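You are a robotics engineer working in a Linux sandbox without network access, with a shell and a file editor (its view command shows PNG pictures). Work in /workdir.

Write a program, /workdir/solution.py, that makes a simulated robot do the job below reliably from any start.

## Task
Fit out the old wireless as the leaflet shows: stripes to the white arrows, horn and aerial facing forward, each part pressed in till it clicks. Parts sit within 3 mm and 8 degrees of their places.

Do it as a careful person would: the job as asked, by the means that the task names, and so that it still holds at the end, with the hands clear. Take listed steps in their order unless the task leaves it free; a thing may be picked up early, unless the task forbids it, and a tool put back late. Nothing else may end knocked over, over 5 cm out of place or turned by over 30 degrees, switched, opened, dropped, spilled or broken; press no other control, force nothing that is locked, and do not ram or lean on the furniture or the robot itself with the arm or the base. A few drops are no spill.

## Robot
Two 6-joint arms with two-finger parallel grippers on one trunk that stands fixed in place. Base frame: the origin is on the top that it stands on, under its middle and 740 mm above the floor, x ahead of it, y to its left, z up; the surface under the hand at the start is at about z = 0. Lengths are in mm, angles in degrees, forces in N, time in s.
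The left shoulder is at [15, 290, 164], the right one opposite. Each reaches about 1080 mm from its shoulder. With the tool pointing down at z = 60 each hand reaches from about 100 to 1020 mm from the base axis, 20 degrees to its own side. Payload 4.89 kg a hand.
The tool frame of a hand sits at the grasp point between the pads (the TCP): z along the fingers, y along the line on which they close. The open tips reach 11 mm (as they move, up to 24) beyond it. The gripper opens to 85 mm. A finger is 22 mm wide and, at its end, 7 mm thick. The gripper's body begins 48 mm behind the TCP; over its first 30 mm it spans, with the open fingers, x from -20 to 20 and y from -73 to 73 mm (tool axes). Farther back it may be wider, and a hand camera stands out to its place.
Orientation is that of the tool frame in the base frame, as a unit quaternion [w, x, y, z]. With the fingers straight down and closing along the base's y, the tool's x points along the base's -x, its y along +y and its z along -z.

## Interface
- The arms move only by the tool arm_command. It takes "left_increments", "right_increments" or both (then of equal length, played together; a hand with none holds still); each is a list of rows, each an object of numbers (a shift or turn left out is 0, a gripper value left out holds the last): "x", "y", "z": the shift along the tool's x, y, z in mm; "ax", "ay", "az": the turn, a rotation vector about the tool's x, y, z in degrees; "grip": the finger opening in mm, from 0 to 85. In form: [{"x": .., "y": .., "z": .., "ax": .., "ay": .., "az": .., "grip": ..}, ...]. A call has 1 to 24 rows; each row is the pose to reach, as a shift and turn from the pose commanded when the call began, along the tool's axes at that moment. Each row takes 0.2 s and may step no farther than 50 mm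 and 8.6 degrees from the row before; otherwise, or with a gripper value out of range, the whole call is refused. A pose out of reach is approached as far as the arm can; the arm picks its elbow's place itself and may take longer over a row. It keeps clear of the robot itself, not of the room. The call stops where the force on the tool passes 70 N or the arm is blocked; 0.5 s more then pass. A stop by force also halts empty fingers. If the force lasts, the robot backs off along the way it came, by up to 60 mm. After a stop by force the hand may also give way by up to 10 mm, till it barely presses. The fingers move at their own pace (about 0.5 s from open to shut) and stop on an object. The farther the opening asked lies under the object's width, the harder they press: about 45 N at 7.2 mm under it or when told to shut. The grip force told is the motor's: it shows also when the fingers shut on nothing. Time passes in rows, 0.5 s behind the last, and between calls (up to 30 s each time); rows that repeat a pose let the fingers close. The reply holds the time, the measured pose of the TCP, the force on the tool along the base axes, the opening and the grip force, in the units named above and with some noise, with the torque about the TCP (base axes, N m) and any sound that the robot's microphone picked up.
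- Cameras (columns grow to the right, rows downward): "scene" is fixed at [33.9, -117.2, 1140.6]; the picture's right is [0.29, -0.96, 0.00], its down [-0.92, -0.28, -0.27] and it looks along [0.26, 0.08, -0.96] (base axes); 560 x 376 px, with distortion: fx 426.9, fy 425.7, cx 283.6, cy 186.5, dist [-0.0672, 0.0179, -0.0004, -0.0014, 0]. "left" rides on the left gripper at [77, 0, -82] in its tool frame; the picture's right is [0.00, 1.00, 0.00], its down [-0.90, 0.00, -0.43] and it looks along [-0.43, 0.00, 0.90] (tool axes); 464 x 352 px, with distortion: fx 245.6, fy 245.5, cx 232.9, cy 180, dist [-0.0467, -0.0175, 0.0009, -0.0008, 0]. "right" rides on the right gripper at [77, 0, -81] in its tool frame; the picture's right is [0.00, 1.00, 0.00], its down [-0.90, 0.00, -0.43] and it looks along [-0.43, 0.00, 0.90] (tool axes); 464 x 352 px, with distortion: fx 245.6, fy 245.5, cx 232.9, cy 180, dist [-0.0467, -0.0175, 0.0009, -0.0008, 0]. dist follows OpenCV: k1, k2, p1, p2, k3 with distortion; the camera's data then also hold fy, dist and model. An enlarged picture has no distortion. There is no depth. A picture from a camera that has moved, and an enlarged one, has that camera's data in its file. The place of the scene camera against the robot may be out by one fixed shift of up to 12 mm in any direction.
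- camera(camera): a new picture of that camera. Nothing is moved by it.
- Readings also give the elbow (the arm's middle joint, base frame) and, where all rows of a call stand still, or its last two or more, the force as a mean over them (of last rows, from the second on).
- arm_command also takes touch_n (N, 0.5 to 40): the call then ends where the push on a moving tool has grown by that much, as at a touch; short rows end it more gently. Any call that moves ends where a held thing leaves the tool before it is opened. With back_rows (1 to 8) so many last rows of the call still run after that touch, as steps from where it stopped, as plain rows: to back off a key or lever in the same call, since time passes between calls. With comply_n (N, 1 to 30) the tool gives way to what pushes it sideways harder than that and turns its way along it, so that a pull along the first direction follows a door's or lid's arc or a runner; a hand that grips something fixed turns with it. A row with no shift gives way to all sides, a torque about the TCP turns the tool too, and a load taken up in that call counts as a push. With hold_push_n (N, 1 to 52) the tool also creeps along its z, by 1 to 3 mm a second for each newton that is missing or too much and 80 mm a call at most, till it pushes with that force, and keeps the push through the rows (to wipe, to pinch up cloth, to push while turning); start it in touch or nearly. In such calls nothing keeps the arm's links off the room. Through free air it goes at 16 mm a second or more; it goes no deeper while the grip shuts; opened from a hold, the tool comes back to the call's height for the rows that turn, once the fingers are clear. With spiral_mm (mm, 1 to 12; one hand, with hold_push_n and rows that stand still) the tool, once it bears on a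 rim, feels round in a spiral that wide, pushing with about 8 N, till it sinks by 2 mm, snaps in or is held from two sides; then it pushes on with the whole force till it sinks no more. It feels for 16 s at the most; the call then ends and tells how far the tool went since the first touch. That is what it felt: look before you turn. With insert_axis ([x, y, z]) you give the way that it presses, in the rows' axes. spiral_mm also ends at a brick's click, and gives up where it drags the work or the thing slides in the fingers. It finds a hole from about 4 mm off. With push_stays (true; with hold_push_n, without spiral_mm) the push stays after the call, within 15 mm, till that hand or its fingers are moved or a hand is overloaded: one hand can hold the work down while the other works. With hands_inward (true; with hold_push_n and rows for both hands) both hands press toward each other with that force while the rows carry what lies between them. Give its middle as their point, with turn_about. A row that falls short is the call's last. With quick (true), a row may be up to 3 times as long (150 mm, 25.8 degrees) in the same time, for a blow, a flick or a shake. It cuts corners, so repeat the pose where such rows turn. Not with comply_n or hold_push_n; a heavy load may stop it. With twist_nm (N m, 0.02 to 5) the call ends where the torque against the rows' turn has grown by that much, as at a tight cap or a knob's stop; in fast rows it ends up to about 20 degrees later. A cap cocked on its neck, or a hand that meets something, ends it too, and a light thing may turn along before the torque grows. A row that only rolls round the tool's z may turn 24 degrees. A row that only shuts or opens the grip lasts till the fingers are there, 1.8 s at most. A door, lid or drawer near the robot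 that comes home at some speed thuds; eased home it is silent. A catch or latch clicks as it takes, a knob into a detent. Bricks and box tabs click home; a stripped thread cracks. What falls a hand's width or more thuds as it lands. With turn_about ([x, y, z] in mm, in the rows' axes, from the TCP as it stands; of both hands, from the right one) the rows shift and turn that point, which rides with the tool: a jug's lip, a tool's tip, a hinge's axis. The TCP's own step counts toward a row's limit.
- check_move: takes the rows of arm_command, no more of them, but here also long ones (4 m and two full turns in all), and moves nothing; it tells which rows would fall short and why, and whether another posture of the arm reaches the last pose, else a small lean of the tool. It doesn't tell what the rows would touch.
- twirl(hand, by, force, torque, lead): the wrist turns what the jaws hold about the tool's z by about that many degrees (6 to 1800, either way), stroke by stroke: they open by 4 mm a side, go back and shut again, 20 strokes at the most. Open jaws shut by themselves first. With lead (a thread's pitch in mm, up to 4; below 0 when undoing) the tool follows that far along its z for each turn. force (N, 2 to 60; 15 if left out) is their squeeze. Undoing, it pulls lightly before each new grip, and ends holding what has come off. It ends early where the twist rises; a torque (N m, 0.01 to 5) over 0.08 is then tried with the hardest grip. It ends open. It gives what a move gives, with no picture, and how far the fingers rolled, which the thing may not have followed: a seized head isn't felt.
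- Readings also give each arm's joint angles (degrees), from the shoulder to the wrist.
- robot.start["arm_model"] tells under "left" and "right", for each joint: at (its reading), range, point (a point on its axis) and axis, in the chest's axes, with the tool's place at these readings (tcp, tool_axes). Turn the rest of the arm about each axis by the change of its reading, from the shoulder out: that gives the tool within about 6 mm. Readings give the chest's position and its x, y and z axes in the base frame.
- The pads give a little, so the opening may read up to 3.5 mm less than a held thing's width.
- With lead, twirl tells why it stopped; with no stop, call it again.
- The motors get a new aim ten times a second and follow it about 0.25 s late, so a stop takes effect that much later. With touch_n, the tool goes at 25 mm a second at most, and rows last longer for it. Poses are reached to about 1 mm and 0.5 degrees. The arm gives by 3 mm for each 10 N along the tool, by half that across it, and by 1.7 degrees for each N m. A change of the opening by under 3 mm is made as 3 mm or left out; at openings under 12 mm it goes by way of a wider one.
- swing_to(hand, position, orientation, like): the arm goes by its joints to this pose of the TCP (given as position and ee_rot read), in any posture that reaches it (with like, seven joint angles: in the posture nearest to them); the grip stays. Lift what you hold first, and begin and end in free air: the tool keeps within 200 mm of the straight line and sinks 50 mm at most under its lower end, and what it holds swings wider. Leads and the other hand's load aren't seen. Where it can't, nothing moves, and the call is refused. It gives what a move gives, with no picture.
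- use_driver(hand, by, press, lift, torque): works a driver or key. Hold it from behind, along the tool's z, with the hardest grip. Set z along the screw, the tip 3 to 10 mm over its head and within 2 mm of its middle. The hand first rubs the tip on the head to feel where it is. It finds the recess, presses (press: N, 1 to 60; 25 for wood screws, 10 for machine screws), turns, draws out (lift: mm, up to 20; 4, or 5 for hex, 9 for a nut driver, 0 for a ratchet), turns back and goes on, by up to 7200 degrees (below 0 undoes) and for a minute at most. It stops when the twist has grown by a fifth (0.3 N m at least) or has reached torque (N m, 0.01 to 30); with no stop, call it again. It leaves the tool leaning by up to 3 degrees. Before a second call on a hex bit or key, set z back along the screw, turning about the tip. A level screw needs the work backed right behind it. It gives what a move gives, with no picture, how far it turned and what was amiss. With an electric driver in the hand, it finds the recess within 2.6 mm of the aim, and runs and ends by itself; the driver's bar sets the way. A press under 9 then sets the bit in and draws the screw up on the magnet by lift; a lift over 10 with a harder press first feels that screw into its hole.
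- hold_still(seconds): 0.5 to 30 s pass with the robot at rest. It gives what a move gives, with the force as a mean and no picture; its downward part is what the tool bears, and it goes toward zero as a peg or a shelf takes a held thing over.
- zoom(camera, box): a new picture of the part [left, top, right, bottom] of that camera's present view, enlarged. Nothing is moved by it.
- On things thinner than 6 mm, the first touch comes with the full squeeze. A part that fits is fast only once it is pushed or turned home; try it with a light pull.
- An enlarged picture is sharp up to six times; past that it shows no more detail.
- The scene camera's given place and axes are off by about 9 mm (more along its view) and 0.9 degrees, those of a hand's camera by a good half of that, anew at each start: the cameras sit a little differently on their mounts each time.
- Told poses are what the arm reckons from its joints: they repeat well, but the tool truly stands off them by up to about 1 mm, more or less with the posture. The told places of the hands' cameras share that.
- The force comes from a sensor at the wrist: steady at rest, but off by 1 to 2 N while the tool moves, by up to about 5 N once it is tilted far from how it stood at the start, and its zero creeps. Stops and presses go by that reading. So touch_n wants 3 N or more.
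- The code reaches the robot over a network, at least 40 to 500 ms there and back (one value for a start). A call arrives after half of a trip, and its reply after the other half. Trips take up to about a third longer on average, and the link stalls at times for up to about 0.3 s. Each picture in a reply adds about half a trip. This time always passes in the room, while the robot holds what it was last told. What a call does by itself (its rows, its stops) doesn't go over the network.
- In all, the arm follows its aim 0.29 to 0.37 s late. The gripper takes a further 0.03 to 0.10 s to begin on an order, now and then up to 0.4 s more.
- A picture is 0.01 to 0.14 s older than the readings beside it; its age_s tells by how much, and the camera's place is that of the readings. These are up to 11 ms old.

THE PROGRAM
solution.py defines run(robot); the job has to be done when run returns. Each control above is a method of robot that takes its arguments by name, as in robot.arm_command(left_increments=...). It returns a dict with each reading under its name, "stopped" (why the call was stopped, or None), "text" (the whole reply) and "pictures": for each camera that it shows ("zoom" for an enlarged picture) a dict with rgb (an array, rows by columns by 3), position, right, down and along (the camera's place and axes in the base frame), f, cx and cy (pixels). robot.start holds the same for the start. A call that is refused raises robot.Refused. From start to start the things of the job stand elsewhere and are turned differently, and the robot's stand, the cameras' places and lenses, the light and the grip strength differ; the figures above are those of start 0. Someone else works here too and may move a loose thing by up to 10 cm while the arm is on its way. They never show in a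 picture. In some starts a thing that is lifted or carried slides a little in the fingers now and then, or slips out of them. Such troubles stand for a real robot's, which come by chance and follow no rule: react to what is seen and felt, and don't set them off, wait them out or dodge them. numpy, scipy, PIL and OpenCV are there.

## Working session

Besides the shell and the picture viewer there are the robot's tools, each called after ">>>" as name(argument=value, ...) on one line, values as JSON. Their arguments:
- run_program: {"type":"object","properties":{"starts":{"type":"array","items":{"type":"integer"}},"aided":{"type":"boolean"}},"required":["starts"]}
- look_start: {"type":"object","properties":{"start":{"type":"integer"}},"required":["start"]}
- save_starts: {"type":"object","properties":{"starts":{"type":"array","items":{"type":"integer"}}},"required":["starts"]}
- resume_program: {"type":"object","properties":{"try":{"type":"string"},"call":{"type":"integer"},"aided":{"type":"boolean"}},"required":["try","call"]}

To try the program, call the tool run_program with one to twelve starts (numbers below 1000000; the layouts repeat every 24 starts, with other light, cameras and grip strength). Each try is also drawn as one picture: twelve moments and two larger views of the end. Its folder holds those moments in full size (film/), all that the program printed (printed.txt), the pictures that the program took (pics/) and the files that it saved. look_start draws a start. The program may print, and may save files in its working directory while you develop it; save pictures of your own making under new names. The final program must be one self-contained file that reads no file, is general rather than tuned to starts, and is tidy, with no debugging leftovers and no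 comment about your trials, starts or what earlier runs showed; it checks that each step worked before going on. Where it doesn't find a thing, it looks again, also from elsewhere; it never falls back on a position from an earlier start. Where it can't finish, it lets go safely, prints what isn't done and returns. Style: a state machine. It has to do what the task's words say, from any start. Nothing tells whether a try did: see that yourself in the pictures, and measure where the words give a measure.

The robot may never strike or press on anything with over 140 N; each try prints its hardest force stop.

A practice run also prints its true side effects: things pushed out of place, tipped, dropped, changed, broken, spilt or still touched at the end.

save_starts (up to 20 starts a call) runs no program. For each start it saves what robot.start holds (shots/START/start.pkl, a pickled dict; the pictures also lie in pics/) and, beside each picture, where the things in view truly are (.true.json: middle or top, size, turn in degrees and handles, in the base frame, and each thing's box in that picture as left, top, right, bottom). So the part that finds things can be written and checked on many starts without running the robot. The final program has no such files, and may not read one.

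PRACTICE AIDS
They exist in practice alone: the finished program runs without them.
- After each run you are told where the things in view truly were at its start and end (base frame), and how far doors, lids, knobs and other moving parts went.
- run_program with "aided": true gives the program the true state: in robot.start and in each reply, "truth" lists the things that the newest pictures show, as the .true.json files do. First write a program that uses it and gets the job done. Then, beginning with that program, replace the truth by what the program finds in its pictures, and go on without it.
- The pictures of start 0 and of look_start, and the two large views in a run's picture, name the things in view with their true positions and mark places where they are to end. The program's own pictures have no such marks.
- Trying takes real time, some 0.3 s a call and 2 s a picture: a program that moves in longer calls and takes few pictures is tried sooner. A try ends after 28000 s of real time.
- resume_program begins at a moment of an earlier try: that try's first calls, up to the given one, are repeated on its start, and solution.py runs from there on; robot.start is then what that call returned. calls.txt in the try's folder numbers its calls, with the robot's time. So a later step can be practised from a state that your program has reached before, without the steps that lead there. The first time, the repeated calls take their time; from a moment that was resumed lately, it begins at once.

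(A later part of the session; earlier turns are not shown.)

```bash
cd /workdir && ls && wc -l src/*.py
```

```text
b1.py
body.py
build.py
cal0.pkl
cal1.pkl
col.npy
dev.py
ed.py
ev.py
horn0.pkl
labels.pkl
lib0.py
mont.py
o.png
offline.py
pics
prof
rec.py
rec_old.py
runs
shots
solution.py
src
start0
t1.py
t10.py
t11.py
t12.py
t13.py
t14.py
t15.py
t16.py
t17.py
t18.py
t19.py
t2.py
t20.py
t21.py
t22.py
t23.py
t24.py
t25.py
t26.py
t27.py
t28.py
t29.py
t3.py
t30.py
t31.py
t32.py
t4.py
t5.py
t6.py
t7.py
t8.py
t9.py
v
x1.py
    91 src/a_geom.py
   167 src/b_shape.py
    86 src/c_models.py
    77 src/c_parts.py
   121 src/d_view.py
   231 src/e_find.py
    68 src/e_fit.py
   114 src/f_set.py
   111 src/g_arm.py
   123 src/h_world.py
   181 src/i_rig.py
    58 src/j_calib.py
   234 src/k_plan.py
   148 src/l_sight.py
   315 src/m_job.py
  2125 total
```

```bash
cd /workdir && cat src/l_sight.py
```

```text
# ---------------------------------------------------------------- looking at the parts

SURE, LIKELY = 0.42, 0.2
CLEAR_STRIPE = 0.5
CELLS = [np.array([x, side * y, 25.0]) for side in (1, -1) for x, y in ((240, 240), (440, 220), (440, 430), (240, 430))]
FAR_CELLS = [np.array([x, y, 25.0]) for x, y in ((560, 330), (540, 60), (330, 0), (200, 0))]


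def from_side(direction, target):
    """Rates camera poses by how squarely they look at a side of the target that faces in this direction."""
    return lambda cameras: 3 * unit(cameras[:, :3, 3] - target) @ direction


class Sight:
    """Finds the things on the table and follows them, in the hand too."""

    def __init__(self, rig, wireless):
        self.rig, self.world, self.set = rig, rig.world, wireless
        self.close_views, self.stripe = [], 0.0

    def free_hands(self):
        return [hand for hand in self.rig.hands if not hand.load]

    def sweep(self, cells, passes=2, distance=380):
        """Pictures of each cell of the table from above, from another side in each pass."""
        views = [[] for _ in cells]
        for first in range(0, len(cells), 4):
            for k in range(passes):
                for cell, seen in list(zip(cells, views))[first:first + 4][::(-1) ** k]:
                    whim = slant(self.world.dice.uniform(0, 360), 8)
                    seen.append(self.rig.seek_view(self.free_hands(), cell, 150, distance, overhead(seen, cell, whim), core=100))
        return sum(views, [])

    def view_of(self, part, place, hands, worth):
        middle, radius = apply(place, part.shape.middle), part.shape.reach + 14
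        blockers = [(shape, at) for shape, at in self.world.standing([part]) if shape.distance(apply(inv(at), middle)) < 220]
        probes = apply(place, part.shape.skin_at[::len(part.shape.skin_at) // 14])
        return self.rig.seek_view(hands, middle, radius, 190 + 0.6 * radius, worth, 0.7 * radius, probes, blockers)

    def study(self, part, place, count=2):
        """Looks closely at a part that should lie at this place; gives where it is and how sure that is."""
        views, others = [], self.world.standing([part])
        while len(views) < count:
            middle = apply(place, part.shape.middle)
            views.append(self.view_of(part, place, self.free_hands(), novelty(views, middle) if views else overhead([], middle)))
        place, quality = match(part, place, views, others, (6, 3.5, 2, 1.5))
        if quality < SURE + 0.1:
            leads = search(part, views, self.world, middle[:2] - 45, middle[:2] + 45, max(middle[2] + 20, 60))[:2]
            place, quality = max([(place, quality)] + [match(part, lead, views, others, (3, 1.5)) for lead, _ in leads], key=lambda f: f[1])
        self.close_views = views
        return place, quality

    def seek_stripe(self, part, place, views, hands):
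        """Adds views of a valve till its stripe is clear, and gives the place turned to it, or else to the side that can't be seen."""
        others, tried = self.world.standing([part]), []
        while True:
            place, self.stripe, seen = find_stripe(part.shape, place, views, others)
            if self.stripe > CLEAR_STRIPE and seen[0] > 0.6:
                return place
            base, normals = apply(place, (0, 0, 26)), slant(AROUND - 90, 90) @ place[:3, :3].T
            wanted = 1 / (0.4 + ndimage.uniform_filter1d(seen, 25, mode="wrap")) + 3 * (self.stripe > 0.35) * (AROUND == 0)
            wanted *= (normals[:, 2] > -0.35) * np.all([angle(normals, normal) > 40 for normal in tried], 0)
            if len(tried) == 3 or not wanted.any():
                return place if self.stripe > CLEAR_STRIPE else place @ turn(Z, AROUND[ndimage.uniform_filter1d(seen, 45, mode="wrap").argmin()])
            tried.append(normals[wanted.argmax()])
            views.append(self.view_of(part, place, hands, from_side(unit(tried[-1] + 0.3 * Z), base)))

    def find(self, part, views, low=TABLE[0], high=TABLE[1], top=60.0):
        """Places the part by the first lead from these views that is sure or that a close look bears out."""
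        tested = []
        for place, quality in search(part, views, self.world, low, high, top):
            middle = apply(place, part.shape.middle)
            if quality < 0.1 or len(tested) == 4:
                break
            if all(np.linalg.norm(middle - other) > 25 for other in tested):
                tested.append(middle)
                if quality < SURE + 0.16:
                    place, quality = self.study(part, place)
                if quality > SURE:
                    part.place = place
                    return True
        return False

    def find_near(self, part, point):
        """Searches the table and the set's top round a point."""
        cell = np.array([*np.clip(point[:2], (200, -480), (600, 480)), 30.0])
        return self.find(part, self.sweep([cell], 3, 340), np.maximum(cell[:2] - 190, TABLE[0]), np.minimum(cell[:2] + 190, TABLE[1]), 130.0)

    def set_in(self, view):
        """Where the set seems to stand in this view, or None if too few of its marks show."""
        seen, spots = settle_set([view], self.set.place, self.world.standing([self.set]) + self.loads(), (6, 6, 0.7, 0.0005, 0.0005, 0.03), 3.5)
        return seen if len(spots[0]) >= 5 else None

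    def loads(self):
        return [(hand.load.shape, hand.tool @ hand.hold) for hand in self.rig.hands if hand.load]

    def follow_set(self, view):
        """Puts the set, and the parts that are in it, where this view shows it."""
        seen = self.set_in(view)
        if seen is not None:
            self.set.place = seen
            for part in self.world.things:
                if isinstance(part, Part) and part.seat is not None:
                    part.place = seen @ part.seat
        return seen is not None

    def own_view(self, hand, part, place):
        return self.rig.look(hand, apply(place, part.shape.middle), part.shape.reach + 14)

    def side_view(self, hand, views):
        """A view of the hand's load by the other camera, from a new side, set right by the set's marks if it shows them."""
        part, place = hand.load, hand.tool @ hand.hold
        middle = apply(place, part.shape.middle)

        def worth(cameras):
            sights = unit(cameras[:, :3, 3] - middle)
            across = np.min([np.linalg.norm(np.cross(sights, unit(view.eye - middle)), axis=1) for view in views], 0)
            return 3 * across - 1.5 * np.abs(sights @ place[:3, 2]) - 0.7 * (part.kind == "valve") * sights @ place[:3, 1]

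        view = self.view_of(part, place, [hand.other], worth)
        seen = self.set_in(self.rig.look(hand.other))
        if seen is not None:
            view.correct(self.set.place @ inv(seen))
        return view

    def track(self, hand, views):
        """Measures how the load sits in the hand; gives how sure that is."""
        part, guess, about, others = hand.load, hand.tool @ hand.hold, hand.tool @ shift(z=12), self.world.standing()

        def refit(start):
            return match(part, start, views, others, (5, 3, 2, 1.5), sway=(4, 0.8, 4, 5, 8, 5), about=about, wobbles=[0.15 if v.hand is hand else 0.6 for v in views])

        place, quality = refit(guess)
        if quality < SURE:
            slips = np.array([about @ shift(x, 0, z) @ turn(Y, a) @ inv(about) @ guess for x in (-10, -5, 0, 5, 10) for z in (-6, 0, 6, 12) for a in range(-60, 61, 6)])
            for slip in slips[np.argsort(-cover(part.shape, slips, views))[:16:4]]:
                other, better = refit(slip)
                if better > quality + 0.04:
                    place, quality = other, better
        if quality > LIKELY:
            if part.kind == "valve":
                turned, self.stripe, seen = find_stripe(part.shape, place, views, others, 30)
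                self.stripe *= seen[0] > 0.3
                place = turned if self.stripe > CLEAR_STRIPE else place
            hand.hold = inv(hand.tool) @ place
        return quality
```

```bash
cd /workdir && cat src/m_job.py
```

```text
# ---------------------------------------------------------------- the job

SETBACKS = 9
AWKWARD = 7.5
PRESS_N = 50.0


class Fitter:
    """The state machine: each state is a method that does one step, checks it and gives the next state."""

    def __init__(self, robot):
        self.parts, self.boards = list_parts(), list_boards()
        self.set = Thing("set", set_shape())
        self.leaflet = Thing("leaflet", leaflet_shape(620), np.eye(4))
        self.unseen = Thing("unseen", unseen_shape(212), np.eye(4))
        self.unseen.opaque = False
        self.world = World([self.set, self.leaflet, self.unseen, *self.boards, *self.parts])
        self.rig = Rig(robot, self.world)
        self.sight = Sight(self.rig, self.set)
        self.part = self.grasp = self.meeting = None
        self.setbacks, self.shunned, self.rounds = 0, [], 0

    def run(self):
        state = self.find_set
        while state:
            try:
                state = state()
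            except (Setback, self.rig.robot.Refused) as trouble:
                state = self.after(trouble, state)

    def after(self, trouble, state):
        """Counts a setback, and gives the state that deals with it."""
        culprit = self.part or self
        culprit.setbacks += 1
        print(f"{self.part.name if self.part else 'setting out'}: {trouble}")
        if state in (self.give_up, self.finish):
            return self.finish if state == self.give_up else self.report
        if culprit.setbacks > SETBACKS:
            return self.give_up
        return self.recover if self.part else state

    @property
    def carrier(self):
        return next((hand for hand in self.rig.hands if hand.load), None)

    def seats(self):
        """The poses in which the part may sit in the first of its sockets that is free."""
        taken = [part.seat for part in self.parts if part.seat is not None]
        free = [seat for seat in self.part.seats if all(gap(seat, other)[0] > 5 for other in taken)]
        return [self.set.place @ seat for seat in free if gap(seat, free[0])[0] < 5]

    def seat(self):
        return min(self.seats(), key=lambda seat: gap(seat, self.grasp.seat)[1])

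    def find_set(self):
        self.set.place = calibrate(self.rig, locate_set(self.rig))
        return self.survey

    def survey(self):
        """Finds the boards, then the tall parts, and then the others."""
        views = self.sight.sweep(CELLS)
        search_boards(views, self.boards, self.world)
        if any(board.place is None for board in self.boards):
            raise Setback("a board is not to be seen")
        self.leaflet.shape, self.leaflet.place = leaflet_shape(245), shift(y=self.boards[1].place[1, 3])
        for kinds, top in ((("horn", "aerial"), 212), (("coil", "valve", "knob"), 112)):
            self.unseen.shape = unseen_shape(top)
            for again in (False, True):
                missing = [part for kind in kinds for part in self.parts if part.kind == kind and part.place is None]
                if missing and again:
                    views += self.sight.sweep(CELLS, 1, 320)
                for part in sorted(missing, key=lambda part: part.name == "radio valve"):
                    self.sight.find(part, views)
        self.unseen.place = None
        return self.choose

    def choose(self):
        """Takes up a part of the leaflet's first open step."""
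        open_parts = [part for part in self.parts if part.seat is None]
        if not open_parts:
            self.part = None
            return self.finish
        step = [part for part in open_parts if part.step == open_parts[0].step]
        self.part = min(step, key=lambda part: part.setbacks + (part.place is None))
        return self.seek if self.part.place is None else self.examine

    def seek(self):
        """Looks for the part where it was last, and then all over the table."""
        part, sight = self.part, self.sight
        if any(sight.find_near(part, point) for point in part.traces[::-1][:2]):
            return self.examine
        if sight.find(part, sight.sweep(CELLS + FAR_CELLS), top=130.0):
            return self.examine
        part.setbacks += 2
        raise Setback("it is not to be seen")

    def examine(self):
        """Measures the part from close by and plans how to take it."""
        part = self.part
        place, quality = self.sight.study(part, part.place)
        if quality < SURE - 0.08:
            part.lose()
            return self.seek
        if part.kind == "valve":
            place = self.sight.seek_stripe(part, place, self.sight.close_views, self.rig.hands)
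        part.place = place
        self.grasp = plan_pick(self.world, self.rig.hands, part, place, self.seats(), self.shunned)
        return self.pick if self.grasp and (self.grasp.cost < AWKWARD or part.setbacks > 1) else self.push

    def push(self):
        """Pushes a part that is hemmed in out into the open."""
        plan = plan_push(self.world, self.rig.hands, self.part)
        if not plan:
            if self.grasp:
                return self.pick
            raise Setback("the fingers have no room round it")
        hand, begin, end = plan
        self.rig.grip(hand, 0)
        self.rig.travel(hand, shift(z=STANDOFF) @ begin, [begin, end])
        self.last_look(hand)
        stop = self.rig.glide(hand, begin, 5, touch_n=6) or self.rig.glide(hand, end, 4, touch_n=8)
        if not stop or gap(hand.tool, begin)[0] > 10:
            self.part.place = shift(*(hand.tool[:3, 3] - begin[:3, 3]) * (0.8, 0.8, 0)) @ self.part.place
        self.rig.glide(hand, blend(hand.tool, begin, 0.1), 4, touch_n=10)
        self.rig.glide(hand, shift(z=STANDOFF) @ hand.tool, 8, touch_n=15)
        raise Setback("it had to be pushed clear first")

    def last_look(self, hand):
        """Makes sure, with the camera of the hand that is about to touch it, that the part still lies there."""
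        part, others = self.part, self.world.standing([self.part])
        views = [self.sight.own_view(hand, part, part.place), *self.sight.close_views]
        place, _ = match(part, part.place, views, others, (4, 2.5, 1.5), wobbles=[0.1] + [0.9 if v.hand is hand else 1.6 for v in views[1:]])
        if match(part, place, views[:1], others, (2,))[1] < LIKELY or gap(place @ shift(*part.shape.middle), part.place @ shift(*part.shape.middle))[0] > 5:
            raise Setback("it is no longer where it was")
        part.place = place

    def close_on(self, grasp, place):
        """Brings the open hand round the part at this place and shuts it; gives how the part then sits in it."""
        hand, site = grasp.hand, grasp.site
        goal = grasp.tool(place)
        self.rig.glide(hand, grasp.tool(place, 42), 6, touch_n=8)
        self.rig.glide(hand, goal, 5, touch_n=7)
        if gap(hand.tool, goal)[0] < 2.8:
            self.rig.grip(hand, site.width - 14)
            if self.rig.holds(hand, site):
                hold = inv(hand.tool) @ place
                return shift(y=-apply(hold, site.at)[1]) @ hold
            self.rig.grip(hand, grasp.opening)
        self.shunned.append(goal)
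        self.rig.glide(hand, hand.tool @ shift(*grasp.way * STANDOFF), 6, touch_n=20)
        raise Setback("the fingers did not get hold of it")

    def pick(self):
        part, grasp, hand = self.part, self.grasp, self.grasp.hand
        goal = grasp.tool(part.place)
        self.rig.grip(hand, grasp.opening)
        self.rig.travel(hand, grasp.tool(part.place, STANDOFF), [goal, shift(z=STANDOFF) @ goal])
        self.last_look(hand)
        hand.hold = self.close_on(grasp, part.place)
        hand.load, hand.site = part, grasp.site
        part.lose()
        stop = self.rig.glide(hand, shift(z=STANDOFF) @ hand.tool, 6, touch_n=30)
        self.rig.check_load(hand)
        if stop:
            raise Setback("it does not come free")
        return self.inspect

    def inspect(self):
        """Sees how the part sits in the hand, and decides which hand sets it in."""
        hand, part, sight = self.carrier, self.part, self.sight
        views, stripe = [sight.own_view(hand, part, hand.tool @ hand.hold)], sight.stripe
        if sight.track(hand, views) < SURE - 0.08 or (part.kind == "valve" and max(stripe, sight.stripe) < CLEAR_STRIPE) or self.rounds:
            self.lift_clear(hand)
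            views = [sight.own_view(hand, part, hand.tool @ hand.hold)]
            views.append(sight.side_view(hand, views))
            sight.track(hand, views)
            if part.kind == "valve" and sight.stripe < CLEAR_STRIPE:
                hand.hold = inv(hand.tool) @ sight.seek_stripe(part, hand.tool @ hand.hold, views, [hand.other])
        return self.decide

    def lift_clear(self, hand):
        """Holds the load out over the middle of the table, a valve with its stripe where the other camera can see it."""
        tools = MEETINGS[(MEETINGS[:, 2, 3] < 310) & (MEETINGS[:, 2, 2] < -0.3)]
        q, ok = hand.arm.joints(tools)
        costs = np.abs(q - hand.q) @ JOINT_MM / 600 + (tools @ hand.hold)[:, :3, 1] @ unit(Z - hand.other.arm.side * Y) + 9 * ~ok
        best = np.argsort(costs)[:60]
        for k in best[self.world.clearance(hand, q[best], hand.other.arm.column()) > TRAVEL_GAP][:1]:
            self.rig.travel(hand, tools[k])

    def decide(self):
        hand = self.carrier
        self.grasp, self.meeting = plan_carry(self.world, self.part, Grasp(hand, hand.site, hand.hold), self.seats())
        if not self.grasp:
            return self.lay_down
        return self.carry if self.grasp.hand is hand else self.hand_over

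    def hand_over(self):
        part, giver, grasp, taker = self.part, self.carrier, self.grasp, self.grasp.hand
        planned = giver.hold
        self.rig.grip(taker, grasp.opening)
        self.rig.travel(giver, self.meeting @ inv(planned), [self.meeting @ inv(planned) @ shift(z=-STANDOFF)])
        self.rig.travel(taker, grasp.tool(giver.tool @ planned, STANDOFF + 15))
        self.sight.track(giver, [self.sight.own_view(hand, part, giver.tool @ planned) for hand in (giver, taker)])
        if gap(giver.hold @ inv(grasp.hold), planned @ inv(grasp.hold))[0] > 1.5 and self.rounds < 3:
            retaken = Grasp(taker, grasp.site, grasp.hold, seat=grasp.seat)
            if not crossings(part, Grasp(giver, giver.site, giver.hold), [retaken]):
                self.rounds += 1
                return self.decide
        hold = self.close_on(grasp, giver.tool @ giver.hold)
        taker.load, taker.site, taker.hold, giver.load = part, grasp.site, hold, None
        self.rig.grip(giver, giver.site.width + 9)
        self.rig.glide(giver, giver.tool @ shift(z=-STANDOFF - 15), 7, touch_n=15)
        self.rig.check_load(taker)
        self.rounds = 0
        return self.carry

    def hover(self, hand):
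        return shift(z=self.part.plunge + HOVER) @ self.seat() @ inv(hand.hold)

    def carry(self):
        hand = self.carrier
        self.rig.travel(hand, self.hover(hand), [self.seat() @ inv(hand.hold)])
        return self.align

    def align(self):
        """Measures the part against the set's marks as it hangs over its socket, and sets it square above it."""
        hand, part, sight = self.carrier, self.part, self.sight
        found = sight.follow_set(self.rig.look(hand))
        views = [sight.own_view(hand, part, hand.tool @ hand.hold)]
        quality = sight.track(hand, views)
        if part.shape.reach > 48 or part.setbacks or quality < SURE or not found:
            views.append(sight.side_view(hand, views))
            quality = sight.track(hand, views)
        if quality < SURE - 0.08 or (part.kind == "valve" and sight.stripe < CLEAR_STRIPE):
            views.append(sight.side_view(hand, views))
            quality = sight.track(hand, views)
        self.rig.check_load(hand)
        if quality < LIKELY or (part.kind == "valve" and sight.stripe < CLEAR_STRIPE):
            raise Setback("it cannot be made out in the hand")
        if np.less(gap(hand.tool, self.hover(hand)), (5, 5)).all():
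            return self.press
        self.rounds += 1
        if self.rounds > 4:
            raise Setback("it does not stay put in the hand")
        return self.decide

    def height(self, hand):
        """How far the load is above its seat."""
        return (hand.tool @ hand.hold)[2, 3] - self.seat()[2, 3]

    def bear_down(self, hand, newtons, rows, **options):
        """Presses the load down along its socket."""
        self.rig.command(hand, rows, hold_push_n=newtons, insert_axis=(-hand.tool[2, :3]).tolist(), **options)

    def press(self):
        hand, part = self.carrier, self.part
        home = self.seat() @ inv(hand.hold)
        self.rig.make_way(hand, hand.arm.joints(np.array([home, home @ shift(*self.grasp.way * STANDOFF)]))[0])
        self.rig.glide(hand, shift(z=part.plunge + 5) @ home, 4, touch_n=8)
        self.rig.clicks = 0
        self.rig.glide(hand, shift(z=-1) @ home, 3, touch_n=5)
        if self.height(hand) > 6.5:
            self.bear_down(hand, 25.0, [{}] * 3, spiral_mm=4.0)
        if not self.rig.clicks and self.height(hand) < 6.5:
            self.bear_down(hand, PRESS_N, [{}] * 8)
        self.rig.check_load(hand)
        if not self.rig.clicks:
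            raise Setback("it did not click home")
        return self.release

    def release(self):
        hand, part = self.carrier, self.part
        part.place = self.seat()
        part.seat, hand.load = inv(self.set.place) @ part.place, None
        self.rig.grip(hand, hand.site.width + RELEASE)
        self.rig.glide(hand, hand.tool @ shift(*self.grasp.way * STANDOFF), 6, touch_n=20)
        self.rounds = 0
        return self.check

    def check(self):
        return self.choose

    def recover(self):
        """Draws a held part clear to try again; else takes the hands up and starts afresh."""
        self.rig.wait()
        hand = self.carrier
        if hand and not (hand.squeeze > 8 and hand.width > 3):
            self.part.traces.append(apply(hand.tool @ hand.hold, self.part.shape.middle))
            hand.load = hand = None
        for each in self.rig.hands:
            if self.world.clearance(each, each.q, each.other.arm.column())[0] < 8:
                self.rig.glide(each, shift(z=35) @ each.tool, 6, touch_n=30)
        self.rounds = 1 if hand else 0
        return self.inspect if hand else self.choose

    def lay_down(self):
        raise Setback("there is no way to set it in")

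    def give_up(self):
        return self.finish

    def finish(self):
        for hand in self.rig.hands:
            self.rig.send_to_rest(hand, hand.other.balls()[None])
        return self.report

    def report(self):
        missing = [part.name for part in self.parts if part.seat is None]
        print("Not fitted: " + ", ".join(missing) if missing else "The wireless is fitted out.")


def run(robot):
    Fitter(robot).run()
```

```bash
cd /workdir && cat src/a_geom.py src/b_shape.py src/c_models.py src/c_parts.py
```

```text
from functools import cached_property
from itertools import compress

import cv2
import numpy as np
from scipy import ndimage
from scipy.optimize import least_squares
from scipy.sparse.csgraph import dijkstra
from scipy.spatial import ConvexHull
from scipy.spatial.transform import Rotation

# ---------------------------------------------------------------- poses (4 x 4, mm)

X, Y, Z = np.eye(3)


def pose(rot=None, at=(0, 0, 0)):
    t = np.eye(4)
    if rot is not None:
        t[:3, :3] = rot
    t[:3, 3] = at
    return t


def shift(x=0.0, y=0.0, z=0.0):
    return pose(at=(x, y, z))


def turn(axis, degrees):
    return pose(Rotation.from_rotvec(np.radians(degrees) * np.asarray(axis, float)).as_matrix())


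def inv(t):
    back = np.zeros_like(t)
    back[..., :3, :3] = np.swapaxes(t[..., :3, :3], -1, -2)
    back[..., :3, 3:] = -back[..., :3, :3] @ t[..., :3, 3:]
    back[..., 3, 3] = 1
    return back


def nudge(v):
    """The pose for a shift v[:3] and a rotation vector v[3:6] in radians."""
    return pose(Rotation.from_rotvec(v[3:6]).as_matrix(), v[:3])


def apply(t, points):
    return np.asarray(points, float) @ t[:3, :3].T + t[:3, 3]


def unit(v):
    v = np.asarray(v, float)
    return v / np.maximum(np.linalg.norm(v, axis=-1, keepdims=True), 1e-9)


def frame(z, y_hint, at=(0, 0, 0)):
    """The pose with this z axis whose y axis lies nearest to the hint."""
    z = unit(z)
    x = np.cross(y_hint, z)
    if np.linalg.norm(x) < 1e-6:
        x = np.cross(np.roll(z, 1) * (1, -1, 2), z)
    x = unit(x)
    return pose(np.column_stack([x, np.cross(z, x), z]), at)


def angle(a, b):
    return np.degrees(np.arccos(np.clip((unit(a) * unit(b)).sum(-1), -1, 1)))


def gap(a, b):
    """Distance and angle between two poses."""
    cos = ((a[..., :3, :3] * b[..., :3, :3]).sum((-1, -2)) - 1) / 2
    return np.linalg.norm(a[..., :3, 3] - b[..., :3, 3], axis=-1), np.degrees(np.arccos(np.clip(cos, -1, 1)))


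def blend(a, b, share):
    d = inv(a) @ b
    return a @ nudge(np.r_[d[:3, 3], Rotation.from_matrix(d[:3, :3]).as_rotvec()] * share)


def heading(v):
    return np.degrees(np.arctan2(v[1], v[0]))


def wrap(degrees, period=360.0):
    return (degrees + period / 2) % period - period / 2


def slant(bearing, lean):
    """Unit vectors that lean from the vertical toward a bearing."""
    bearing, lean = np.broadcast_arrays(np.radians(bearing), np.radians(lean))
    return np.stack([np.cos(bearing) * np.sin(lean), np.sin(bearing) * np.sin(lean), np.cos(lean)], -1)


# ---------------------------------------------------------------- shapes

def lathe(colour, profile, at=np.eye(4), sides=28):
    """A turned piece from (radius, height) pairs, as a colour and a stack of rings."""
    a = np.arange(sides) * 2 * np.pi / sides
    return colour, apply(at, [np.column_stack([r * np.cos(a), r * np.sin(a), 0 * a + z]) for r, z in profile])


def rod(colour, radius, low, high, at=np.eye(4), sides=28):
    return lathe(colour, [(0, low), (radius, low), (radius, high), (0, high)], at, sides)


def block(colour, xs, ys, zs, at=np.eye(4)):
    square = np.array([(xs[0], ys[0]), (xs[1], ys[0]), (xs[1], ys[1]), (xs[0], ys[1])], float)
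    middle = np.tile(square.mean(0), (4, 1))
    rings = [np.c_[xy, np.full(4, z)] for xy, z in ((middle, zs[0]), (square, zs[0]), (square, zs[1]), (middle, zs[1]))]
    return colour, apply(at, rings)


def tube(colour, path, sides=20):
    """A bent pipe through (y, z, radius) stations in the plane x = 0."""
    path = np.array(path, float)
    centres = np.c_[np.zeros(len(path)), path[:, :2]]
    ways = np.gradient(centres, axis=0)
    return colour, np.array([lathe(colour, [(r, 0)], frame(w, np.cross(w, X), c), sides)[1][0]
                             for c, w, r in zip(centres, ways, path[:, 2])])


class Shape:
    """A rigid thing: its edges and skin for matching pictures, and a distance field.

    The last few pieces, as many as unseen, only take up room."""

    def __init__(self, pieces, cell=1.0, unseen=0):
        self.pieces, self.cell = pieces, cell
        edges, skin = [], []
        for colour, rings in pieces[:len(pieces) - unseen]:
            edges += self._edges(COLOURS.index(colour), rings)
            skin.append(self._skin(COLOURS.index(colour), rings))
        self.edge_at, self.edge_way, self.edge_faces, self.edge_sides, self.edge_colour = \
            (np.concatenate(column) for column in zip(*edges))
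        self.edge_sharp = (self.edge_faces[:, 0] * self.edge_faces[:, 1]).sum(1) < 0.6
        self.skin_at, self.skin_normal, self.skin_area, self.skin_colour = \
            (np.concatenate(column) for column in zip(*skin))
        self._bound(np.concatenate([rings.reshape(-1, 3) for _, rings in pieces]))

    def _bound(self, corners):
        self.low, self.high = corners.min(0), corners.max(0)
        self.middle = (self.low + self.high) / 2
        self.reach = np.linalg.norm(corners - self.middle, axis=1).max()
        self.corners = corners[ConvexHull(corners).vertices]
        self.origin = self.low - 12 * self.cell

    @staticmethod
    def _faces(rings):
        after = np.roll(rings, -1, 1)
        normals = np.cross(after[1:] - rings[:-1], rings[1:] - after[:-1])
        return after, normals / 2, (rings[1:] + rings[:-1] + after[1:] + after[:-1]) / 4

    def _edges(self, colour, rings):
        after, normals, centres = self._faces(rings)
        normals, found = unit(normals), []
        along = (rings[:-1], rings[1:], normals, np.roll(normals, 1, 1), centres, np.roll(centres, 1, 1))
        around = (rings[1:-1], after[1:-1], normals[:-1], normals[1:], centres[:-1], centres[1:])
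        for group in (along, around):
            a, b, n1, n2, c1, c2 = (v.reshape(-1, 3) for v in group)
            count = np.ceil(np.linalg.norm(b - a, axis=1) / 2.5).astype(int) * ((n1 * n2).sum(1) < 0.9999)
            i = np.repeat(np.arange(len(a)), count)
            share = (np.arange(len(i)) - np.repeat(np.cumsum(count) - count, count) + 0.5) / count[i]
            sides = np.stack([c1, c2], 1) - ((a + b) / 2)[:, None]
            found.append((a[i] + (b - a)[i] * share[:, None], (b - a)[i] / count[i, None],
                          np.stack([n1, n2], 1)[i], unit(sides)[i], np.full(len(i), colour)))
        return found

    def _skin(self, colour, rings):
        after, normals, _ = self._faces(rings)
        a, b, c, d, normals = (v.reshape(-1, 3) for v in (rings[:-1], after[:-1], rings[1:], after[1:], normals))
        area = np.linalg.norm(normals, axis=1)
        count = int(np.clip(area.sum() / 12, 12, 1500))
        steps = (np.arange(count) + 0.5)[:, None]
        i = np.searchsorted(np.cumsum(area), steps[:, 0] * area.sum() / count)
        u, v = steps * 0.7549 % 1, steps * 0.5698 % 1
        points = (a[i] * (1 - u) + b[i] * u) * (1 - v) + (c[i] * (1 - u) + d[i] * u) * v
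        return points, unit(normals[i]), np.full(count, area.sum() / count), np.full(count, colour)

    def _fill(self, inside):
        for _, rings in self.pieces:
            for pair in zip(rings[:-1], rings[1:]):
                points = np.concatenate(pair)
                if np.linalg.svd(points - points.mean(0))[1][2] < 0.01:
                    continue
                planes = np.unique(ConvexHull(points).equations.round(4), axis=0)
                box = tuple(slice(int(a), int(b) + 2) for a, b in
                            zip(*((np.array([points.min(0), points.max(0)]) - self.origin) / self.cell)))
                cells = np.moveaxis(np.mgrid[box], 0, -1) * self.cell + self.origin
                inside[box] |= (cells @ planes[:, :3].T + planes[:, 3]).max(-1) <= 0.01

    @cached_property
    def _field(self):
        inside = np.zeros(np.ceil((self.high - self.low) / self.cell).astype(int) + 25, bool)
        self._fill(inside)
        field = np.where(inside, 0.5 - ndimage.distance_transform_edt(inside), ndimage.distance_transform_edt(~inside) - 0.5)
        return (field * self.cell).astype(np.float32)

    def distance(self, points):
        """Signed distance from points in the shape's own frame to its skin."""
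        cells = (points - self.origin) / self.cell
        near = np.clip(np.rint(cells), 0, np.array(self._field.shape) - 1).astype(int)
        beyond = np.maximum(np.abs(cells - near) - 0.5, 0)
        beyond = np.sqrt((beyond * beyond).sum(-1)) * self.cell
        value = self._field[near[..., 0], near[..., 1], near[..., 2]]
        return np.where(beyond > 0, np.hypot(value, beyond + 0.5 * np.minimum(beyond, 24 * self.cell)), value)

    def hides(self, place, points, eye, depth=0.9):
        """Which points (base frame) this shape, standing at place, hides from the eye."""
        back = inv(place)
        points, eye = apply(back, points), apply(back, eye)
        rays = unit(eye - points)
        nearest = ((self.middle - points) * rays).sum(1)
        miss = np.linalg.norm(points + rays * nearest[:, None] - self.middle, axis=1)
        half = np.sqrt(np.maximum(self.reach ** 2 - miss ** 2, 0))
        run, end = np.maximum(nearest - half, 1.0), np.minimum(nearest + half, np.linalg.norm(eye - points, axis=1) - 25)
        hidden, live = np.zeros(len(points), bool), np.flatnonzero((half > 0) & (run < end))
        while len(live):
            clear = self.distance(points[live] + rays[live] * run[live, None])
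            hidden[live] = clear < -depth * self.cell
            run[live] += np.maximum(clear, 2.0 * self.cell)
            live = live[~hidden[live] & (run[live] < end[live])]
        return hidden

    @cached_property
    def looks(self):
        """A few skin points of each colour, and the area that each shows toward each of many directions."""
        groups = [np.flatnonzero(self.skin_colour == colour) for colour in np.unique(self.skin_colour)]
        picks = [group[np.linspace(0, len(group) - 1, min(len(group), 70)).astype(int)] for group in groups]
        areas = np.concatenate([np.full(len(pick), self.skin_area[group].sum() / len(pick)) for pick, group in zip(picks, groups)])
        i, k = np.concatenate(picks), np.arange(150)
        sights = slant(137.5 * k, np.degrees(np.arccos(1 - (k + 0.5) / 75)))
        weights = [areas * np.maximum(self.skin_normal[i] @ s, 0) ** 2 * ~self.hides(np.eye(4), self.skin_at[i], self.middle + 400 * s) for s in sights]
        return self.skin_at[i], self.skin_colour[i], np.cumsum([0] + [len(pick) for pick in picks[:-1]]), sights, np.array(weights)

    def gap(self, place, balls):
        """The least gap between this shape at place and each of a stack of ball sets."""
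        local = apply(inv(place), balls[..., :3])
        outside = np.maximum(np.abs(local - self.middle) - (self.high - self.low) / 2, 0)
        gaps = np.sqrt((outside * outside).sum(-1)) - balls[..., 3]
        near = gaps < 30
        if near.any():
            gaps[near] = np.maximum(self.distance(local[near]) - balls[..., 3][near], np.where(outside[near].any(-1), gaps[near], -99))
        return gaps.min(-1)

    def balls(self, count=150, radius=2.0):
        points = np.concatenate([self.skin_at[::max(1, len(self.skin_at) // count)], self.corners[::3]])
        return np.c_[points, np.full(len(points), radius)]


class Heap(Shape):
    """Something shapeless that only takes up room, given by the cells that it fills."""

    def __init__(self, points, cell):
        self.points, self.cell = points, cell
        self._bound(np.concatenate([points - cell, points + cell]))

    def _fill(self, inside):
        inside[tuple(np.rint((self.points - self.origin) / self.cell).astype(int).T)] = True


# ---------------------------------------------------------------- the things of the job
# A part's frame has its origin at the foot, z up as it is fitted and its front (the stripe) toward -y.
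# The set's frame lies in its top, x along it and the front toward -y.

# For each material: log red/green, log green/blue and log brightness, their spreads, and how common it is.
PALETTE = {"other": (0.1, 0.1, 4.8, 0.45, 0.45, 0.6, 6), "brown": (0.24, 0.14, 4.42, 0.075, 0.07, 0.22, 3),
           "blue": (-0.32, -0.55, 4.9, 0.10, 0.11, 0.3, 1), "red": (0.72, 0.04, 4.62, 0.17, 0.11, 0.25, 2),
           "yellow": (0.11, 0.88, 5.02, 0.06, 0.14, 0.2, 1), "green": (-0.5, 0.31, 4.78, 0.11, 0.09, 0.25, 1),
           "brass": (0.21, 0.70, 4.72, 0.09, 0.20, 0.33, 2), "black": (0.0, 0.0, 4.3, 0.055, 0.06, 0.27, 8),
           "cream": (-0.02, 0.085, 5.32, 0.055, 0.05, 0.22, 6), "steel": (0.0, 0.0, 4.98, 0.07, 0.08, 0.32, 5),
           "wood": (0.1, 0.21, 5.15, 0.05, 0.05, 0.25, 6), "board": (0.03, 0.16, 5.13, 0.045, 0.045, 0.22, 12),
           "table": (0.32, 0.38, 4.78, 0.06, 0.085, 0.28, 20)}
COLOURS = list(PALETTE)
SHADED = np.array([COLOURS.index({"cream": "board", "brown": "black"}.get(colour, "other")) for colour in COLOURS])
SET_TOP = 72.0


def valve_shape(bulb):
    return Shape([lathe("brown", [(0, 11), (12.2, 11), (13, 12), (13, 37), (11.9, 37.01)]),
                  lathe(bulb, [(11.9, 37), (14.3, 49), (16.8, 61), (17.4, 70), (15.5, 80), (10, 87.5), (2.5, 90.5), (1.3, 95), (0, 95)]),
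                  rod("other", 8.5, 0, 11, sides=12)], unseen=1)


def coil_shape(colour, radius):
    rim = radius - 0.3
    ring = lathe(colour, [(12.3, -7.6), (rim, -7.6), (rim, 7.6), (12.3, 7.6), (12.3, -7.6)], shift(z=26 + radius) @ turn(X, 90))
    pins = [rod("steel", 2, 0, 12, shift(x), 10) for x in (-9.5, 9.5)]
    return Shape([ring, block("brown", (-15.7, 15.7), (-8, 8), (12, 26.7)), *pins])


def knob_shape(radius):
    top = 0.8 * radius
    body = lathe("cream", [(0, 0), (radius, 0), (radius, 3), (top + 0.6, 3.5), (top, 22), (0, 22)])
    return Shape([body, block("red", (-1.3, 1.3), (-top + 0.3, 0), (22, 22.3))])


def horn_shape():
    neck = [(0, 44, 5), (9.5, 62.5, 6.5), (28, 80.5, 8.6), (37.5, 100, 10.2), (34, 116, 11.8), (22, 122.5, 13)]
    bell = [(13.3, 0), (16.9, 15), (22.6, 28), (30.3, 38), (42, 45), (30, 38.01)]
    return Shape([rod("steel", 4, 0, 20, sides=16), lathe("black", [(0, 20), (16, 20), (16, 42.5), (14.5, 44), (0, 44)]),
                  tube("brass", neck), lathe("brass", bell, shift(0, 22, 122.5) @ turn(X, 84.5))])


def aerial_shape():
    return Shape([rod("steel", 4, 0, 20, sides=16), lathe("cream", [(0, 20), (11, 20), (11, 48.5), (9.5, 50), (0, 50)]),
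                  block("wood", (-4, 4), (-4, 4), (50, 188)), block("wood", (-48, 48), (-4, 4), (136, 144)),
                  *[block("red", (-26, 26), (-5, 5), (19.5, 32), shift(z=140) @ turn(Y, a)) for a in (45, 135, 225, 315)]])


def set_shape():
    cups = [lathe("other", [(17, 0), (17, 14), (13.7, 14), (13.7, 0)], shift(x, 58)) for x in (-78, -26, 26, 78)]
    posts = [rod("other", 11, 0, 22, shift(x, 58)) for x in (-137.5, 137.5)]
    spindles = [rod("other", 3, 0, 12, shift(x, -58), 10) for x in (-100, 0, 100)]
    return Shape([block("other", (-162, 162), (-91, 91), (-SET_TOP, 0)),
                  block("other", (-168, 168), (-97, 97), (-SET_TOP, -60)), *cups, *posts, *spindles], 1.5)


def board_shape(blocks):
    return Shape([block("board", (-115, 115), (-140, 140), (0, 12))]
                 + [block("wood", (x - a, x + a), (y - b, y + b), (12, top)) for x, y, a, b, top in blocks], 1.0)


def leaflet_shape(half_width):
    """The room that the sloping leaflet takes up at the table's far side."""
    return Shape([block("other", (0, 312), (-half_width, half_width), (-160, 0), shift(492) @ turn(Y, -60.5))], 5.0)


def unseen_shape(top):
    """The room in which parts may stand that have not been found yet."""
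    return Shape([block("other", (150, 520), (-560, 560), (0, top))], 8.0)


def set_marks():
    """The flat marks on the set's top: x, y, half length, half width, angle."""
    marks = [(x, 35.25, 3.4, 3.2, 0) for x in (-78, -26, 26, 78)]
    for x, r in ((-100, 20), (0, 26), (100, 20)):
        marks += [(x + r * np.sin(np.radians(a)), r * np.cos(np.radians(a)) - 58, 2.4, 0.7, 90 - a) for a in np.linspace(-135, 135, 11)]
        marks.append((x, -60.65 - r, 3.4, 3.2, 0))
    for x in (-90, 0, 90):
        marks += [(x, y, 21.3, 2.2, 0) for y in (-11.5, 11.5)] + [(x + side, 0, 4.2, 4.2, 0) for side in (-9.5, 9.5)]
    return np.array(marks, float)


MARKS = set_marks()


class Thing:
    """Something on the table; its place is None while it is not known."""

    def __init__(self, name, shape, place=None, opaque=True):
        self.name, self.shape, self.place, self.opaque, self.holes = name, shape, place, opaque, []

    @property
    def middle(self):
        return apply(self.place, self.shape.middle)


class Site:
    """Where a part may be gripped: across its axis if it is round, else along it; only a firm site can press the part home.

    Any grip on it has its cost, and pressing by it the toll besides."""

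    def __init__(self, at, axis, width, round=True, firm=True, cost=0.0, toll=0.0):
        self.at, self.axis, self.width, self.round = np.array(at, float), unit(axis), width, round
        self.firm, self.cost, self.toll = firm, cost, toll


class Part(Thing):
    """A part with its seats in the set's frame, the length of its way into them and its grip sites.

    It is looked for by its keys, patches of one colour (colour, middle, radius),
    and rests with one of the directions ups of its own frame pointing up."""

    def __init__(self, kind, name, shape, keys, ups, seats, plunge, sites):
        super().__init__(name, shape)
        self.kind, self.keys, self.ups, self.seats, self.plunge, self.sites = kind, keys, ups, seats, plunge, sites
        self.step = name if kind == "valve" else kind
        self.balls, self.seat, self.traces, self.setbacks = shape.balls(), None, [], 0

    def lose(self):
        """Forgets the part's place, but for a trace at which to begin looking."""
        self.traces.append(self.middle)
        self.place = None


def list_parts():
    """The parts in the leaflet's order."""
    def valve(name, shape, bulb, xs):
        sites = [Site((0, 0, 69), Z, 34.6), Site((0, 0, 60), Z, 33.6, firm=False, cost=0.3), Site((0, 0, 24), Z, 26, firm=False)]
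        return Part("valve", name, shape, [("brown", (0, 0, 24), 11), (bulb, (0, 0, 66), 15)], (X, Z), [shift(x, 58, -11) for x in xs], 25, sites)

    def coil(colour, radius, x):
        centre = (0, 0, 26 + radius)
        sites = [Site((0, 0, 9 + 2 * radius), Y, 15.2, round=False), Site(centre, Y, 2 * radius, cost=0.6),
                 Site((0, 0, 17), X, 32, round=False, firm=False)]
        return Part("coil", colour + " coil", coil_shape(colour, radius), [(colour, centre, 0.8 * radius)], (Y, Z, X),
                    [shift(x, 0, -12) @ turn(Z, a) for a in (0, 180)], 12, sites)

    def knob(name, radius, xs):
        return Part("knob", name, knob_shape(radius), [("red", (0, -0.4 * radius, 22), 4)], (Z, *slant(range(0, 360, 60), 28)),
                    [shift(x, -58, 0.5) for x in xs], 11.5, [Site((0, 0, 14), Z, 1.62 * radius)])

    chrome = valve_shape("steel")
    horn_sites = [Site((0, 0, 32), Z, 32), Site((0, 30, 84), (0, 0.55, 0.83), 18, toll=1.5), Site((0, 37, 104), Z, 21, toll=1.5)]
    aerial_sites = [Site((0, 0, 170), Y, 10, round=False), Site((0, 0, 36), Z, 22, cost=0.5)]
    return [*(valve("radio valve", chrome, "steel", (-78, -26, 26)) for _ in range(3)),
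            valve("output valve", valve_shape("blue"), "blue", (78,)),
            coil("red", 24, -90), coil("yellow", 28, 0), coil("green", 32, 90),
            knob("large knob", 22, (0,)), knob("small knob", 16, (-100, 100)), knob("small knob", 16, (-100, 100)),
            Part("horn", "horn", horn_shape(), [("black", (0, 0, 32), 13), ("brass", (0, -10, 125), 32)], (Y, X, -X, Z, X + Y, Y - X), [shift(-137.5, 58, 2)], 20, horn_sites),
            Part("aerial", "aerial", aerial_shape(), [("red", (0, 0, 140), 36)], (Z, Y),
                 [shift(137.5, 58, 2) @ turn(Z, a) for a in (0, 180)], 20, aerial_sites)]


def list_boards():
    """The two boards, each with the holes (kind of part, place of its foot) in which parts may stand."""
    valves = Thing("valve board", board_shape([(0, 25, 65, 20, 26), (0, 100, 65, 20, 26), (50, -85, 20, 20, 36)]))
    valves.holes = [("valve", (x, y, 15.5)) for x in (-40, 40) for y in (25, 100)] + [("horn", (50, -85, 16))]
    coils = Thing("coil board", board_shape([(0, 0, 115, 14, 26), (0, 100, 20, 20, 36)]))
    coils.holes = [("coil", (x, 0, 14)) for x in (-75, 0, 75)] + [("aerial", (0, 100, 16))]
    return [valves, coils]
```

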